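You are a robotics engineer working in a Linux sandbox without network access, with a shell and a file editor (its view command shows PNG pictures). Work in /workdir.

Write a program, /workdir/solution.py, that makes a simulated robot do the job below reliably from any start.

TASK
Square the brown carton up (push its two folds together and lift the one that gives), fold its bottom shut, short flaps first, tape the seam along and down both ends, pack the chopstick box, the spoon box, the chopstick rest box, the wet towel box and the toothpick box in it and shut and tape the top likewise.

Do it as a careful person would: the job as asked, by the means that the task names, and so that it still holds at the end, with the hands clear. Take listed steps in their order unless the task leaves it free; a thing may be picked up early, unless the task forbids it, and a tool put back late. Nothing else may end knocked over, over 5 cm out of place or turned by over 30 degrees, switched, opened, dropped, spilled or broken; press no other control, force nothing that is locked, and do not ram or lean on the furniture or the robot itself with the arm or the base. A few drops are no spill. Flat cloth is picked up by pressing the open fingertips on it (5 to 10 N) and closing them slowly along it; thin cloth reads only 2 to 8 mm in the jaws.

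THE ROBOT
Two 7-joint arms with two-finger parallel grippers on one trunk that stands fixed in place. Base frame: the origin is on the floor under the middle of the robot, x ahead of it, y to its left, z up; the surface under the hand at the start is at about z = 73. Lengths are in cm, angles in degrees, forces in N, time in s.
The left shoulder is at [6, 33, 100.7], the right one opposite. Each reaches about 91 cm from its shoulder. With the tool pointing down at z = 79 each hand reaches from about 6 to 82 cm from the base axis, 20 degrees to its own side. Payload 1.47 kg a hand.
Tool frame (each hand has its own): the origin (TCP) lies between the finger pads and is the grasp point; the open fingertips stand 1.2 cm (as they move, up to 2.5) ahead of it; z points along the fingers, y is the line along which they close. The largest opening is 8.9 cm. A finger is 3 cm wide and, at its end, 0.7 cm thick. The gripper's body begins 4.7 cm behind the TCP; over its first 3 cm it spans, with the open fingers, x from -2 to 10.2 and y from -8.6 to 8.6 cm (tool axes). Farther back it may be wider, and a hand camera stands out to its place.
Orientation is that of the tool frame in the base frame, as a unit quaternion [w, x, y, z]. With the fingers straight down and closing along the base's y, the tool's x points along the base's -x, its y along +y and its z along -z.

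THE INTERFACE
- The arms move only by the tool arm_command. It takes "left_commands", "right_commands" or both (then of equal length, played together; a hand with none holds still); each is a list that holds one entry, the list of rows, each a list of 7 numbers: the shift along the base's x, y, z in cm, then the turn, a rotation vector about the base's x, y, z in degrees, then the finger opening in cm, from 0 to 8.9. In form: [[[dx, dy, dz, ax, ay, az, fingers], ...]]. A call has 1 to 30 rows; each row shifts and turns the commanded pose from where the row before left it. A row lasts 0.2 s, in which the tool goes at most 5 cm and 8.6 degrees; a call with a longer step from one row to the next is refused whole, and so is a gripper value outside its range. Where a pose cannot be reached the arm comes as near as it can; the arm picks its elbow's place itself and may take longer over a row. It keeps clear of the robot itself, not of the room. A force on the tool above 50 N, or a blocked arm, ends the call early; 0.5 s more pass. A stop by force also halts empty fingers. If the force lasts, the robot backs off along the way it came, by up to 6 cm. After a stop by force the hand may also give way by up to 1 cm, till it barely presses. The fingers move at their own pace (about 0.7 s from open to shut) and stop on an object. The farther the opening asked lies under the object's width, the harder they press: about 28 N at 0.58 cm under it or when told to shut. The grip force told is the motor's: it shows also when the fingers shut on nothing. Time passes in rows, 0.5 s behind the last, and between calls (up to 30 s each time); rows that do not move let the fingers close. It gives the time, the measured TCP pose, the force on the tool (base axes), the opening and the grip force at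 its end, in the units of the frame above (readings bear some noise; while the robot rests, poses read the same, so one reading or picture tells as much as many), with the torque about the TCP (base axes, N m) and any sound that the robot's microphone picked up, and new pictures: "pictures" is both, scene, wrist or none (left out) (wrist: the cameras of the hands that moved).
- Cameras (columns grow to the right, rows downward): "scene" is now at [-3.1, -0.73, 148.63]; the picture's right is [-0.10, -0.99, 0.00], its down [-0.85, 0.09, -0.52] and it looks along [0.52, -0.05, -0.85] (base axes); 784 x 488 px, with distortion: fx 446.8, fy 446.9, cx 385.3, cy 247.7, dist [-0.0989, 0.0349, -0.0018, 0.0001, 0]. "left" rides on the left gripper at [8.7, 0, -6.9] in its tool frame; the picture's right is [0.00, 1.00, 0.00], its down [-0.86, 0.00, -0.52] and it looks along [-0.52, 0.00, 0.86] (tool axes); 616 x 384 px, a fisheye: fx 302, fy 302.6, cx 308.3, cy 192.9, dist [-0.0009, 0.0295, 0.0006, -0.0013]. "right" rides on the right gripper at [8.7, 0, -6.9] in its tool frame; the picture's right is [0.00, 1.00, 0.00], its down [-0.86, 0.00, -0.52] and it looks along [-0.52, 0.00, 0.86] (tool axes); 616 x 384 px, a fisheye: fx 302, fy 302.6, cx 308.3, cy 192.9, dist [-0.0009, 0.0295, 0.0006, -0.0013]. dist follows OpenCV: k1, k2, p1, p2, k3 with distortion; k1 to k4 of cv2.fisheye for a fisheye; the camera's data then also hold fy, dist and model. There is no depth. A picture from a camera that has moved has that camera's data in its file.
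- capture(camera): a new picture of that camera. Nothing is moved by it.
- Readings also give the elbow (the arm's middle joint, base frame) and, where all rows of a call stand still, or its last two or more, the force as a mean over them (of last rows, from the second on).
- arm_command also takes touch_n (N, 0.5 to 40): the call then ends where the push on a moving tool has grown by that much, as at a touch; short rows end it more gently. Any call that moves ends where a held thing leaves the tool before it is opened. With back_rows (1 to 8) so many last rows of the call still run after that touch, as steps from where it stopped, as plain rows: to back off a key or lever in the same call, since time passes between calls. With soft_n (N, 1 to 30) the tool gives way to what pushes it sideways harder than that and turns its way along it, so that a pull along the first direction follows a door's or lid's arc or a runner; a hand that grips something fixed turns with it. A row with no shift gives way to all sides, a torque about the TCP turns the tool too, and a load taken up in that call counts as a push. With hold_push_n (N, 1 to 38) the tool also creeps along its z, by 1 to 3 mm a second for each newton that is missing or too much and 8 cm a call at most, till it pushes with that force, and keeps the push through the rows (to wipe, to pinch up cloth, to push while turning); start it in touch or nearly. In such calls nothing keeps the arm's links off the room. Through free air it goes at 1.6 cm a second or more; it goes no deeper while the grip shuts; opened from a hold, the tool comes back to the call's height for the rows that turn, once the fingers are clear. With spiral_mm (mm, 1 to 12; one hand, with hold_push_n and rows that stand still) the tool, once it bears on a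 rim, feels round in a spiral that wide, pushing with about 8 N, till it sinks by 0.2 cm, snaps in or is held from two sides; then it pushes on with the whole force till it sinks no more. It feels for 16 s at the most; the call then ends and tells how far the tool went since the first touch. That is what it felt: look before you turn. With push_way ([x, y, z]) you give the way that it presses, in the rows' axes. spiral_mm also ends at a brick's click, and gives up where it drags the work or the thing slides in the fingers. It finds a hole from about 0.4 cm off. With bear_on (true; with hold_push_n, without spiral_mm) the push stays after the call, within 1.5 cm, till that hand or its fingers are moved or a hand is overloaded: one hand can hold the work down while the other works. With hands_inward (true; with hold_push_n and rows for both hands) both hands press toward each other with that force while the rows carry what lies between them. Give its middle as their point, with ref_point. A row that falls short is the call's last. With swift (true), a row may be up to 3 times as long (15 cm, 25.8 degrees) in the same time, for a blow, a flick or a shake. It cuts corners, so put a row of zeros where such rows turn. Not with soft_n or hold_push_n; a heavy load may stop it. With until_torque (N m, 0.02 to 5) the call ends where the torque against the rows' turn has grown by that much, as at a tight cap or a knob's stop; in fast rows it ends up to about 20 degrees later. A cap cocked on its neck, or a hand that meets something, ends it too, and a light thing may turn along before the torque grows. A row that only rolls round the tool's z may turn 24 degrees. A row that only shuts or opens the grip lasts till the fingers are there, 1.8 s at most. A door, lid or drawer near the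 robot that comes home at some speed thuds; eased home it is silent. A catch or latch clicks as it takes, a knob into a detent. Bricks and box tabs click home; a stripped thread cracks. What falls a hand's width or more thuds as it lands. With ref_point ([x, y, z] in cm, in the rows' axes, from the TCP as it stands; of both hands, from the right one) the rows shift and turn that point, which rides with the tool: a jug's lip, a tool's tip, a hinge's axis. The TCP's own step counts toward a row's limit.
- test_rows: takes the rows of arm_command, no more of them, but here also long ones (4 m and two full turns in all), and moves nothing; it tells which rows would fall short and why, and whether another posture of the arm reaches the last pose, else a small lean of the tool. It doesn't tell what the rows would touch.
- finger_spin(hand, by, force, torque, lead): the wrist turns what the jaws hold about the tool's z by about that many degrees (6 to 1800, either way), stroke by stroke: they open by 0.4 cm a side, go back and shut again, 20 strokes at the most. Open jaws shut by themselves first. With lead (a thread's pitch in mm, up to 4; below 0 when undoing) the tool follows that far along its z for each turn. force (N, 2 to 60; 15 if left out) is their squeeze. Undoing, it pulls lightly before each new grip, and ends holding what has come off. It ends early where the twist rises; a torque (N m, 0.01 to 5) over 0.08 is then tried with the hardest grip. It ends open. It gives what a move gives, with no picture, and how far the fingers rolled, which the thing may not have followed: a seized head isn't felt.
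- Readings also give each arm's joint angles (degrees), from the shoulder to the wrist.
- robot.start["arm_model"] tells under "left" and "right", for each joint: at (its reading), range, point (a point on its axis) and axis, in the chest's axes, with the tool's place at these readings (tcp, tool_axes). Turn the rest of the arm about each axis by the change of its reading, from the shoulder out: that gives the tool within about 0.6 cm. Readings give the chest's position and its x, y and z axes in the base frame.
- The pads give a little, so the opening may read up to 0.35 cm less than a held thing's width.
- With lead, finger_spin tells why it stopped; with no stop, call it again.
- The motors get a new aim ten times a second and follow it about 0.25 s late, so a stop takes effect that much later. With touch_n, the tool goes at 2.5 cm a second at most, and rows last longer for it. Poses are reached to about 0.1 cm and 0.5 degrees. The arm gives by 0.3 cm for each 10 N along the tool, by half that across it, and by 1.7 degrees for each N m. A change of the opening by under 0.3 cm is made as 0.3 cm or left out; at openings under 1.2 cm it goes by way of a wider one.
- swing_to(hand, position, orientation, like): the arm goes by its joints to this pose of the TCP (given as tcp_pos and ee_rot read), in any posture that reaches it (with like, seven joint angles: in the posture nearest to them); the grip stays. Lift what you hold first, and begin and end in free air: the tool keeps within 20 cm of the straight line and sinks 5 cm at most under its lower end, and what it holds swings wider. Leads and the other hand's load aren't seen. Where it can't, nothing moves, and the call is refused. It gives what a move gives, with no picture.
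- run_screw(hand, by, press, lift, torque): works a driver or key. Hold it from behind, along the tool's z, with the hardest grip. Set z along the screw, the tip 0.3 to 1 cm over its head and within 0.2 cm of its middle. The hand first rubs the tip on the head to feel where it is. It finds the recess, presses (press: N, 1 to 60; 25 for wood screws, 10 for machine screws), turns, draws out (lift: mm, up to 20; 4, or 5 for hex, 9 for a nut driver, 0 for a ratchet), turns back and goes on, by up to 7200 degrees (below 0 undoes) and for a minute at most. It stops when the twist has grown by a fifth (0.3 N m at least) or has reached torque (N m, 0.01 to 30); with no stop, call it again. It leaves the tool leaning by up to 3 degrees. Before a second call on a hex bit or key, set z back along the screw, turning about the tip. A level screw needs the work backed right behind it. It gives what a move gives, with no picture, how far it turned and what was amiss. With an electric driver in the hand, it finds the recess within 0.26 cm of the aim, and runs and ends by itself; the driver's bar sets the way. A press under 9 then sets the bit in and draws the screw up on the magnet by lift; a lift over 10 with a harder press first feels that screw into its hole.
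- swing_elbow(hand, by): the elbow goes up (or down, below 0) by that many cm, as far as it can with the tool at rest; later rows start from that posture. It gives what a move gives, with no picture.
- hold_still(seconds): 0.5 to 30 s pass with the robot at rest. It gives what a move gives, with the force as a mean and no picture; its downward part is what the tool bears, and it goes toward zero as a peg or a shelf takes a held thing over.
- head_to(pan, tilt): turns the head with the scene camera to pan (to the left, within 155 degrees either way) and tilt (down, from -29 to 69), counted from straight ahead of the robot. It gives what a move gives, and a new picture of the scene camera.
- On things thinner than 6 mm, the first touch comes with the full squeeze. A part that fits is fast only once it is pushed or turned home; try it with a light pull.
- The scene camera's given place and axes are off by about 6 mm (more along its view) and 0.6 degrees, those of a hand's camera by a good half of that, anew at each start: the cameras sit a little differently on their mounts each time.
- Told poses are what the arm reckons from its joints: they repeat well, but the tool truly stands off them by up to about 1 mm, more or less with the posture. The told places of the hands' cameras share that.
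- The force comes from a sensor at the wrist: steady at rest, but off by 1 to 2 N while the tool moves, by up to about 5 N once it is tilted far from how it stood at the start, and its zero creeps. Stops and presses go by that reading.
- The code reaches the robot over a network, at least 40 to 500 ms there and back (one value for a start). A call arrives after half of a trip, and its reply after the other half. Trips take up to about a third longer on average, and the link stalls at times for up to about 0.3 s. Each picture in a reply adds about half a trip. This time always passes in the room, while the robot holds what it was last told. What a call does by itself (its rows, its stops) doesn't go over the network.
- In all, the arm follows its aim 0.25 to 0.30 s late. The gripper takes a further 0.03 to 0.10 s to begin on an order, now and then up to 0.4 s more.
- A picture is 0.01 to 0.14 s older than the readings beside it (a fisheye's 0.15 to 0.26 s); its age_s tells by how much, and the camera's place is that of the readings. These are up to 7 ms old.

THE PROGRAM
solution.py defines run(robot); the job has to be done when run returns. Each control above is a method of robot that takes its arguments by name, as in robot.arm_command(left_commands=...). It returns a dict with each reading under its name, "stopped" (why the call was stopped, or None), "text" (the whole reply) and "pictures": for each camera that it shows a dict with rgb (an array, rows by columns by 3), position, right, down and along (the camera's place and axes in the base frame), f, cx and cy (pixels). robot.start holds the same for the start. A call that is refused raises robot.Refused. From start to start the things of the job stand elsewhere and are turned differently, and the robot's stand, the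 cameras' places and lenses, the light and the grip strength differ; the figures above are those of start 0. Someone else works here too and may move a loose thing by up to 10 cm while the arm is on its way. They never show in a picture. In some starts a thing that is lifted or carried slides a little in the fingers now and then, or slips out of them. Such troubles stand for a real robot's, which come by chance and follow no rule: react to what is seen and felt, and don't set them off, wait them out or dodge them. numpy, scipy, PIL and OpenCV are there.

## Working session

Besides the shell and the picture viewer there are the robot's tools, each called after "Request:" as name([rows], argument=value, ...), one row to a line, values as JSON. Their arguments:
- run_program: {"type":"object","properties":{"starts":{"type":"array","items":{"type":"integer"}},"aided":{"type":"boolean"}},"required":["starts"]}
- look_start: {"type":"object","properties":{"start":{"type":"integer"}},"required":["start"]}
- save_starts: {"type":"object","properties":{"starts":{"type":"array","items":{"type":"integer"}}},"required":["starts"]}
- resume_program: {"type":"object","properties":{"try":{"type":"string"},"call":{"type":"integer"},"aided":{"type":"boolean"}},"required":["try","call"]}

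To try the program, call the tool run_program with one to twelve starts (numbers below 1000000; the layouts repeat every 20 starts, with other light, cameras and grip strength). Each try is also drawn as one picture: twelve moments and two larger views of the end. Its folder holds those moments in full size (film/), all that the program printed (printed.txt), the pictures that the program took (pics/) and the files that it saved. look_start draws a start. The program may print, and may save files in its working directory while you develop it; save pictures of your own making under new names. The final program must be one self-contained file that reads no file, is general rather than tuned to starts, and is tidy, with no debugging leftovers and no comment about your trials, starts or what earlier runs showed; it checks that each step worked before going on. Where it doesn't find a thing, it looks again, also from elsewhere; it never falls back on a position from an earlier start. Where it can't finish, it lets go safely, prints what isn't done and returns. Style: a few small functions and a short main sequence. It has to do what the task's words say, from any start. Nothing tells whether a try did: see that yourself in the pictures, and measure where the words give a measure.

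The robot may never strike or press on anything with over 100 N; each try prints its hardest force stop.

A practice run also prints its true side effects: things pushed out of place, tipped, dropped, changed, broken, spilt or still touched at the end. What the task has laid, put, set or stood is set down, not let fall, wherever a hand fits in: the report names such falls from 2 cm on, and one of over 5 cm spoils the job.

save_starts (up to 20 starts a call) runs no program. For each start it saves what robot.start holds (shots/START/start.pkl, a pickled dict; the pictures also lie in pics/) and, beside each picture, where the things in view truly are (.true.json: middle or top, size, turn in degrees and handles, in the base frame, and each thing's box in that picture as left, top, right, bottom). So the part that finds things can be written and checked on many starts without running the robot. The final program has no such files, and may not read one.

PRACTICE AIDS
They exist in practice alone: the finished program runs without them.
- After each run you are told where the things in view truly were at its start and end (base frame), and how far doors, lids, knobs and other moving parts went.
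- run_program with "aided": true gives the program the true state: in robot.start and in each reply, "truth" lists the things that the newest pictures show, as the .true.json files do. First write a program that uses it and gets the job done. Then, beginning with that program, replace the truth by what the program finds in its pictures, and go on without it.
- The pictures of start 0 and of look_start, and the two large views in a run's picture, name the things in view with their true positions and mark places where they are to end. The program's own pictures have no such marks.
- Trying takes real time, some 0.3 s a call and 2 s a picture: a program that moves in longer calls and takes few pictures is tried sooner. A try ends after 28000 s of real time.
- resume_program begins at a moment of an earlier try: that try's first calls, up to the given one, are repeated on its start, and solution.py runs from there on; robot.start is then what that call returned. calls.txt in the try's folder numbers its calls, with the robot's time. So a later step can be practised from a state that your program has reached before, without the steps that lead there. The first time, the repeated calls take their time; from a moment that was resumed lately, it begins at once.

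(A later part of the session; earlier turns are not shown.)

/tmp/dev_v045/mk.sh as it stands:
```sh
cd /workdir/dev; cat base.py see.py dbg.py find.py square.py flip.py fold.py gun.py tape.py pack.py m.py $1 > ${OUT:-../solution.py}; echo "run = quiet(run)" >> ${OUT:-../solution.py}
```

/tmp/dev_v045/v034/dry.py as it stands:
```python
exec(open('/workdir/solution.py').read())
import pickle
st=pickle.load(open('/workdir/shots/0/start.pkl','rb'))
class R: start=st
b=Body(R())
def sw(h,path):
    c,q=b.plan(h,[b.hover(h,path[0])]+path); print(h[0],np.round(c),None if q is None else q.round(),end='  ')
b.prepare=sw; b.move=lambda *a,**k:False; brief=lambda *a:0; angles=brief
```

```bash
cd /workdir; cat dev/base.py; cat dev/dbg.py; cat dev/tri.sh dev/lg.sh
```

```text
"""Square up a flat carton, fold and tape its bottom, pack five boxes into it, and fold and tape its top.

Lengths are in cm, angles in degrees and forces in N. A waypoint is a TCP position, the tool's axes and an opening.
A pose is a thing's place on the board and its turn about the vertical. "Along" the carton is to the robot's left,
"across" it is away from the robot.
"""
import re
from collections import namedtuple
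from contextlib import suppress
from functools import lru_cache, partial

import cv2
import numpy as np
from scipy.spatial.transform import Rotation

X, Y, Z = np.eye(3)
HANDS = ('left', 'right')
SIDE = {'left': 1, 'right': -1}
BOARD = 73.8
SHOULDER = {hand: np.array([6, 33 * side, 100.7]) for hand, side in SIDE.items()}


class Trouble(Exception):
    """A step did not work."""


class OutOfReach(Trouble):
    """An arm cannot take a pose."""


def require(condition, trouble):
    if not condition:
        raise Trouble(trouble)


# Geometry

def vec(*a):
    return np.array(a, float)


def unit(v):
    return np.asarray(v, float) / np.linalg.norm(v)


def sin(a):
    return np.sin(np.radians(a))


def cos(a):
    return np.cos(np.radians(a))


def rot(axis, angle):
    return Rotation.from_rotvec(angle * unit(axis), degrees=True).as_matrix()


def frame(along, camera):
    """Tool axes with the fingers along one direction and the hand camera toward another."""
    z = unit(along)
    x = unit(camera - z * (camera @ z))
    return np.column_stack([x, np.cross(z, x), z])


def reach(opening):
    """How far the fingertips stand ahead of the TCP."""
    return np.sqrt(30.25 - (opening / 2 - .81) ** 2) - 2.97


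def tips(point, axes, opening, x=0, y=0):
    """Waypoint that brings the spot (x, y) of the fingertips' plane to a point."""
    return point - axes @ vec(x, y, reach(opening)), axes, opening


def shifted(waypoint, shift):
    return (waypoint[0] + shift, *waypoint[1:])


def leg(start, end):
    """Shift and rotation vector from one waypoint to another."""
    return end[0] - start[0], Rotation.from_matrix(end[1] @ start[1].T).as_rotvec(degrees=True)


# Moving the robot

class Arm:
    """Kinematics of one arm, for choosing postures."""

    def __init__(self, start, hand):
        model, chest = start['arm_model'][hand], vec(*start['chest position'])
        self.at, self.range = np.array(model['at']), np.array(model['range'])
        self.points, self.axes = model['point'] + chest, [unit(a) for a in model['axis']]
        self.tcp, self.tool = model['tcp'] + chest, np.transpose(model['tool_axes'])

    def forward(self, q):
        """TCP, tool axes, and the joints' points and axes, for each row of joint angles."""
        turn, shift, points, axes = np.tile(np.eye(3), (len(q), 1, 1)), np.zeros((len(q), 3)), [], []
        for point, axis, angle in zip(self.points, self.axes, (q - self.at).T):
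            points.append(turn @ point + shift)
            axes.append(turn @ axis)
            k, a = np.cross(np.eye(3), axis), angle[:, None, None]
            turn = turn @ (np.eye(3) + sin(a) * k + (1 - cos(a)) * (k @ k))
            shift = points[-1] - turn @ point
        return turn @ self.tcp + shift, turn @ self.tool, np.stack(points, 1), np.stack(axes, 1)

    def inverse(self, waypoint, q, rounds):
        """Lead each row of joint angles toward a waypoint; tell which of them got there."""
        low, high = self.range[:, 0] + 2, self.range[:, 1] - 2
        for _ in range(rounds):
            tcp, tool, points, axes = self.forward(q)
            miss = np.c_[waypoint[0] - tcp, 20 * Rotation.from_matrix(waypoint[1] @ tool.transpose(0, 2, 1)).as_rotvec()]
            jac = np.concatenate([np.cross(axes, tcp[:, None] - points), 20 * axes], 2)
            free = jac * np.clip(np.minimum(q - low, high - q) / 20, .05, 1)[..., None]
            step = np.degrees(free @ np.linalg.solve(jac.transpose(0, 2, 1) @ free + .5 * np.eye(6), miss[..., None]))[..., 0]
            q = np.clip(q + step * np.minimum(1, 20 / (np.abs(step).max(1, keepdims=True) + 1e-9)), low, high)
        return q, np.linalg.norm(miss, axis=1) < .2

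    def plan(self, path, now, swivel):
        """Cost and first joint angles of the easiest way through the waypoints, with the third joint within swivel."""
        q = vec(0, 10, 0, 110, 0, 20, 0) + np.random.default_rng(0).uniform(-1, 1, (90, 7)) * [70, 40, 50, 40, 170, 90, 170]
        ways = np.zeros((len(q), 0, 7))
        for i, waypoint in enumerate(path):
            q, ok = self.inverse(waypoint, q, 15 if i else 40)
            if not ok.any():
                return np.inf, None
            q, ways = q[ok], np.concatenate([ways, q[:, None]], 1)[ok]
        height = self.forward(ways.reshape(-1, 7))[2][..., 2].reshape(ways.shape).min(1)
        margin = np.minimum(ways - self.range[:, 0], self.range[:, 1] - ways).min((1, 2))
        cost = (25 - np.minimum(margin, 25) + np.abs(ways).max(1) @ [.03, 0, .03, 0, .04, 0, 0]
                + .1 * np.abs(np.diff(ways, axis=1)).max((1, 2), initial=0) + .005 * np.abs(ways[:, 0] - now).sum(1)
                + np.maximum(0, 108 - height[:, 3]) + 2 * np.maximum(0, 90 - height[:, 5])
                + 3 * np.maximum(0, np.abs(ways[..., 2]).max(1) - swivel))
        return cost.min(), ways[cost.argmin(), 0]


class Body:
    """The robot, moved through waypoints; it keeps its last readings and pictures and the sounds that it heard."""

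    def __init__(self, robot):
        self.robot, self.state, self.heard, self.seen = robot, dict(robot.start), '', {}
        self.failures = 0  # of the present step, which varies its views and grips by it
        self.arms = {h: Arm(robot.start, h) for h in HANDS}
        self.mount = {h: np.zeros(3) for h in HANDS}  # how far each hand's camera sits off its told place
        self.aim = {h: (*self.pose(h), min(self.state[h + '_width'], 8.9)) for h in HANDS}

    def call(self, control, **arguments):
        try:
            reply = control(**arguments)
        except self.robot.Refused as refusal:
            raise Trouble(refusal) from refusal
        self.state.update(reply)
        self.heard += str(reply.get('heard') or '')
        return reply

    def pose(self, hand):
        return vec(*self.state[hand + '_tcp_pos']), Rotation.from_quat(np.roll(self.state[hand + '_ee_rot'], -1)).as_matrix()

    def force(self, hand):
        return vec(*self.state[hand + '_contact_force'])

    def look(self, camera):
        if camera in HANDS:
            self.wait(.5)
        picture = self.call(self.robot.capture, camera=camera)['pictures'][camera]
        error = self.pose(camera)[1] @ self.mount[camera] if camera in HANDS else 0
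        self.seen[camera] = {**picture, 'position': vec(*picture['position']) + error, 'rgb': balanced(picture)}
        return self.seen[camera]

    def wait(self, seconds):
        self.call(self.robot.hold_still, seconds=seconds)

    def grip(self, hand, opening):
        """Move the fingers alone; tell how wide they stand."""
        self.go(hand, *[(*self.aim[hand][:2], opening)] * 3)
        return self.state[hand + '_width']

    def hover(self, hand, waypoint):
        """A pose like the waypoint's, high up on the hand's own side."""
        _, axes, opening = waypoint
        return vec(30, 27 * SIDE[hand], 123) + axes[:, 2] * [14, 10, 4], axes, opening

    def retire(self, *hands):
        """Lift hands straight up and draw them to their own side, as far as their joints allow."""
        with suppress(OutOfReach):
            self.move({h: [shifted(self.aim[h], Z * np.clip(108 - self.aim[h][0][2], 0, 30)), self.hover(h, self.aim[h])] for h in hands})

    def holds(self, hand):
        return self.state[hand + '_width'] > self.aim[hand][2] + 1

    def let_go(self):
        """Set down whatever the hands hold, right where they are, and retire them."""
        for hand in filter(self.holds, HANDS):
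            with suppress(Trouble):
                self.nudge(hand, Z * (BOARD - self.aim[hand][0][2]), step=.5, touch_n=5)
            self.grip(hand, self.state[hand + '_width'] + 1.5)
        self.retire(*HANDS)

    def plan(self, hand, path, swivel=180):
        return self.arms[hand].plan([self.hover(hand, path[0])] + path, self.state[hand + '_joint angles'], swivel)

    def prepare(self, hand, path, swivel=180):
        """From a retired pose, swing the arm into a posture that suits all of the waypoints."""
        cost, joints = self.plan(hand, path, swivel)
        dbg(self, 'swing', hand, round(cost, 1), None if joints is None else joints.round())
        if joints is None:
            raise OutOfReach(f'the {hand} hand cannot reach its work')
        places, axes = self.arms[hand].forward(np.linspace(self.state[hand + '_joint angles'], joints, 9)[1:])[:2]
        try:
            self.call(self.robot.swing_to, hand=hand, position=places[-1].tolist(), like=joints.tolist(),
                      orientation=np.roll(Rotation.from_matrix(axes[-1]).as_quat(), 1).tolist())
            self.aim[hand] = (*self.pose(hand), self.aim[hand][2])
        except Trouble:
            dbg(self, 'REFUSED')
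            self.go(hand, *[(place, turn, self.aim[hand][2]) for place, turn in zip(places, axes)])

    def move(self, ways, step=4.5, turn=8, holding=False, **options):
        """Lead the hands through their waypoints in step with each other; tell whether a touch ended it."""
        poses, last = [], self.aim
        for stage in zip(*ways.values()):
            legs = {h: leg(last[h], w) for h, w in zip(ways, stage)}
            n = int(np.ceil(max(.1, *(max(np.linalg.norm(d) / step, np.linalg.norm(r) / turn) for d, r in legs.values()))))
            poses += [{h: (last[h][0] + d * k / n, Rotation.from_rotvec(r * k / n, degrees=True).as_matrix() @ last[h][1], w[2])
                       for (h, (d, r)), w in zip(legs.items(), stage)} for k in range(1, n + 1)]
            last = poses[-1]
        while poses:
            batch, poses = poses[:30], poses[30:]
            rows = {h + '_commands': [[np.r_[(*leg(a[h], b[h]), b[h][2])].tolist() for a, b in zip([self.aim] + batch, batch)]] for h in ways}
            stopped = self.call(self.robot.arm_command, **rows, **options)['stopped']
            if not stopped:
                self.aim.update(batch[-1])
                self.check_arrival(ways)
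                continue
            row = min(int((re.findall(r'row (\d+)', stopped) or [len(batch)])[0]), len(batch)) - 1
            self.aim.update({h: (*self.pose(h), batch[row][h][2]) for h in ways})
            if 'as much as was asked' in stopped:
                return True
            dbg(self, 'STOP', stopped[:90])
            if 'left the tool' not in stopped or holding:
                raise Trouble(stopped)
            return self.move({h: [p[h] for p in batch[row:] + poses] for h in ways}, step + .01, turn + .01, **options)
        return False

    def check_arrival(self, hands):
        for hand in hands:
            shift, turn = map(np.linalg.norm, leg(self.pose(hand), self.aim[hand]))
            if max(shift, turn / 4) > 2.2 + .15 * np.linalg.norm(self.force(hand)):
                dbg(self, 'SHORT', self.aim[hand][0], shift, turn, self.state[hand + '_joint angles'], self.state['text'][:400])
                self.aim[hand] = (*self.pose(hand), self.aim[hand][2])
                raise OutOfReach(f'the {hand} hand fell short of its aim')

    def go(self, hand, *way, **options):
        return self.move({hand: way}, **options)

    def both(self, pairs, **options):
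        """Lead both hands through pairs of waypoints."""
        return self.move(dict(zip(HANDS, zip(*pairs))), turn=4, **options)

    def nudge(self, hand, *shifts, **options):
        return self.go(hand, *[shifted(self.aim[hand], shift) for shift in shifts], **options)

    def press(self, hand, way, force, stiffness=25, most=2, rest=0):
        """Creep along a direction until the hand pushes that hard; tell how far it went."""
        gone = 0
        for _ in range(10):
            missing = force + (self.force(hand) - rest) @ way
            step = min(missing / stiffness, most - gone)
            if abs(missing) < .1 * force + .3 or abs(step) < .01:
                break
            gone += step
            self.nudge(hand, way * step, step=.3)
        dbg(self, 'press', hand, force, force - missing, gone)
        require(missing < .45 * force, f'the {hand} hand feels nothing to press on')
        return gone


import pickle
np.set_printoptions(precision=1, suppress=True, linewidth=200)
LOG, SEEN = [], {}
def truths(b): return {t['name']: t for t in b.state.get('truth') or []}
def label(th): return [k for k, v in {**{f'BOXES[{i}]': x for i, x in enumerate(BOXES)}, **globals()}.items() if v is th][0]
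def true_pose(b, th):
    T = truths(b); n = {'board': 'teal prep board', 'carton': 'brown carton', 'tape gun': 'red tape gun'}.get(th.name, th.name)
    if n not in T: return None
    t = T[n]; c = vec(*t['centre'][:2], BOARD); y = t['yaw']
    if th.name == 'tape gun': return Pose(c + rot(Z, y) @ vec(-4.1, -1.7 * cos(t['tilt']), 0), y, th)
    if th.name not in ('board', 'carton'): return Pose(c, y, th)
    y = y % 180 - 90; R = rot(Z, y)
    if th is MAT or th is TUBE: return Pose(c, y, th)
    if th is FLAT: return Pose(c + R @ vec(0, -8.8, 0), y, th)
    if th is LYING: return Pose(c + R @ vec(-4.15, 0, 0), y, th)
    return Pose(c + R @ vec(8.7 if t['centre'][2] > 84 else -8.7, 0, 0), y, th)
def AID(b, pose, tol=2):
    t = true_pose(b, pose.thing)
    if t is None or pose.thing is GUN: return pose
    d = (t.yaw - pose.yaw + 90) % 180 - 90
    if np.linalg.norm(t.place - pose.place) > tol or abs(d) > 5 * tol: print('   AIDED'); return Pose(t.place, pose.yaw + d, pose.thing)
    return pose
def dbg(b, tag, *a):
    l = b.state; head = '%5.0f %s' % (l['t'], tag)
    for n, t in truths(b).items():
        if n.endswith(('box', 'gun', 'carton')):
            if n in SEEN and np.linalg.norm(np.subtract(SEEN[n], t['centre'])) > 1.5 and n != 'brown carton' and t['centre'][2] < 81: print('      moved', n, SEEN[n], t['centre'], t['yaw'], t['tilt'])
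            SEEN[n] = t['centre']
    if a and isinstance(a[0], Pose):
        p, q = a; th = p.thing; t = true_pose(b, th); cam = LASTCAM[0]
        print(head, label(th), p.place[:2], round(p.yaw, 1), 'q', ' '.join('%.2f' % x for x in np.ravel(q)), 'err', None if t is None else np.r_[(p.place - t.place)[:2], (p.yaw - t.yaw + 90) % 180 - 90])
        LOG.append(dict(tag=tag, t=l['t'], thing=label(th), pose=tuple(p)[:2], true=t and tuple(t)[:2], picture={**b.seen[cam], 'rgb': LASTCAM[1]}, truth=truths(b), q=q))
        pickle.dump(LOG[-1], open('look%03d.pkl' % len(LOG), 'wb')); LOG[-1] = None
    elif tag == 'angles':
        if 'truth' not in b.robot.start: return
        b.call(b.robot.capture, camera='scene'); T = truths(b); g = lambda n: T.get('brown carton ' + n, {}).get('now', '-'); c = T.get('brown carton', {})
        print(head, 'W', g('left wall'), g('right wall'), g('back wall'), 'B', *[g(k + ' bottom flap') for k in ('left', 'right', 'front', 'back')], 'T', *[g(k + ' top flap') for k in ('left', 'right', 'front', 'back')], *[c.get(k) for k in ('centre', 'yaw', 'tilt')])
    elif tag == 'gun':
        if 'truth' not in b.robot.start: return
        b.call(b.robot.capture, camera='right'); t = truths(b).get('red tape gun'); p, R = b.pose('right')
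        print(head, t and (vec(*t['centre']) - p) @ R, t and t['tilt'], 'T', l['right_torque'], 'F', l['right_contact_force'])
    elif tag == 'box':
        if 'truth' not in b.robot.start: return
        b.call(b.robot.capture, camera=a[1]); t = truths(b).get(a[0]); c = truths(b).get('brown carton inside', {})
        print(head, a[0], t and (t['centre'], t['yaw'], t['tilt']), 'tcp', b.pose(a[1])[0], 'carton', c.get('centre', c.get('top')), c.get('yaw'))
    elif tag == 'spot':
        t = truths(b).get('red tape gun'); print(head, round(float(a[0]), 2), a[1], a[2].place, a[2].yaw, 'truth', t and (t['centre'], t['yaw'], t['tilt']))
        LOG.append(None); pickle.dump(dict(pictures=a[3], board=tuple(a[4])[:2], found=(a[0], a[1], tuple(a[2])[:2]), truth=t), open('spot%03d.pkl' % len(LOG), 'wb'))
    elif tag == 'press': print(head, a[0], a[1], np.round(a[2:], 1))
    elif tag in ('swing', 'STOP', 'SHORT', 'REFUSED', 'bare', 'area'):
        print(head, *a)
    else:
        print(head, *[round(x, 2) if isinstance(x, float) else x for x in a], *[f"{h[0]}{b.pose(h)[0].round(1)}F{np.round(l[h + '_contact_force']).astype(int)}w{l[h + '_width']:.1f}" for h in HANDS if b.pose(h)[0][2] < 116])
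LASTCAM, _look = [None, None], Body.look
def _noting(b, camera):
    picture = _look(b, camera); LASTCAM[:] = camera, b.state['pictures'][camera]['rgb']; return picture
Body.look = _noting
def quiet(f):
    def g(robot):
        try: f(robot)
        except BaseException:
            import traceback; print(traceback.format_exc()[-900:])
        print(' ' * 2500)
    return g
grep -E '^[a-z_]+: |SHORT|Stopped|packed and taped|Error|REFUSED' /workdir/runs/$1_start*/printed.txt | grep -v -E ':(left|right)_' | sed -E 's/.*_start([0-9]+).printed.txt:/\1 /' | cut -c1-${2:-130} | uniq -c
# lg.sh run pattern-to-drop
for f in /workdir/runs/$1*/printed.txt; do echo "== $f"; grep -v -E "^ *$|${2:-zzzz}" $f | cut -c1-${3:-170}; done
```

```bash
cd /workdir; grep -h "set down" runs/0[345]*/printed.txt | awk '{print $4}' | sort -n | head -12 | tr '\n' ' '; sh dev/mk.sh; cd dev; python3 dry.py 7 | tail -3
```

```text
-0.24 -0.22 -0.22 -0.2 -0.19 -0.19 -0.19 -0.19 -0.18 -0.18 -0.17 -0.17 The carton is packed and taped.
                                                                                                                                                                                                                                                                                                                                                                                                                                                                                                                                                                                                                                                                                                                                                                                                                                                                                                                                                                                                                                                                                                                                                                                                                                                                                                                                                                                                                                  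                                                                                                                                                                                                                                                                                                                                                                                                                                                                                                                                                                                                                                                                                                                                                                                                                                                                                                                                                                                                                                                                                                                                                                  
   10 s
```

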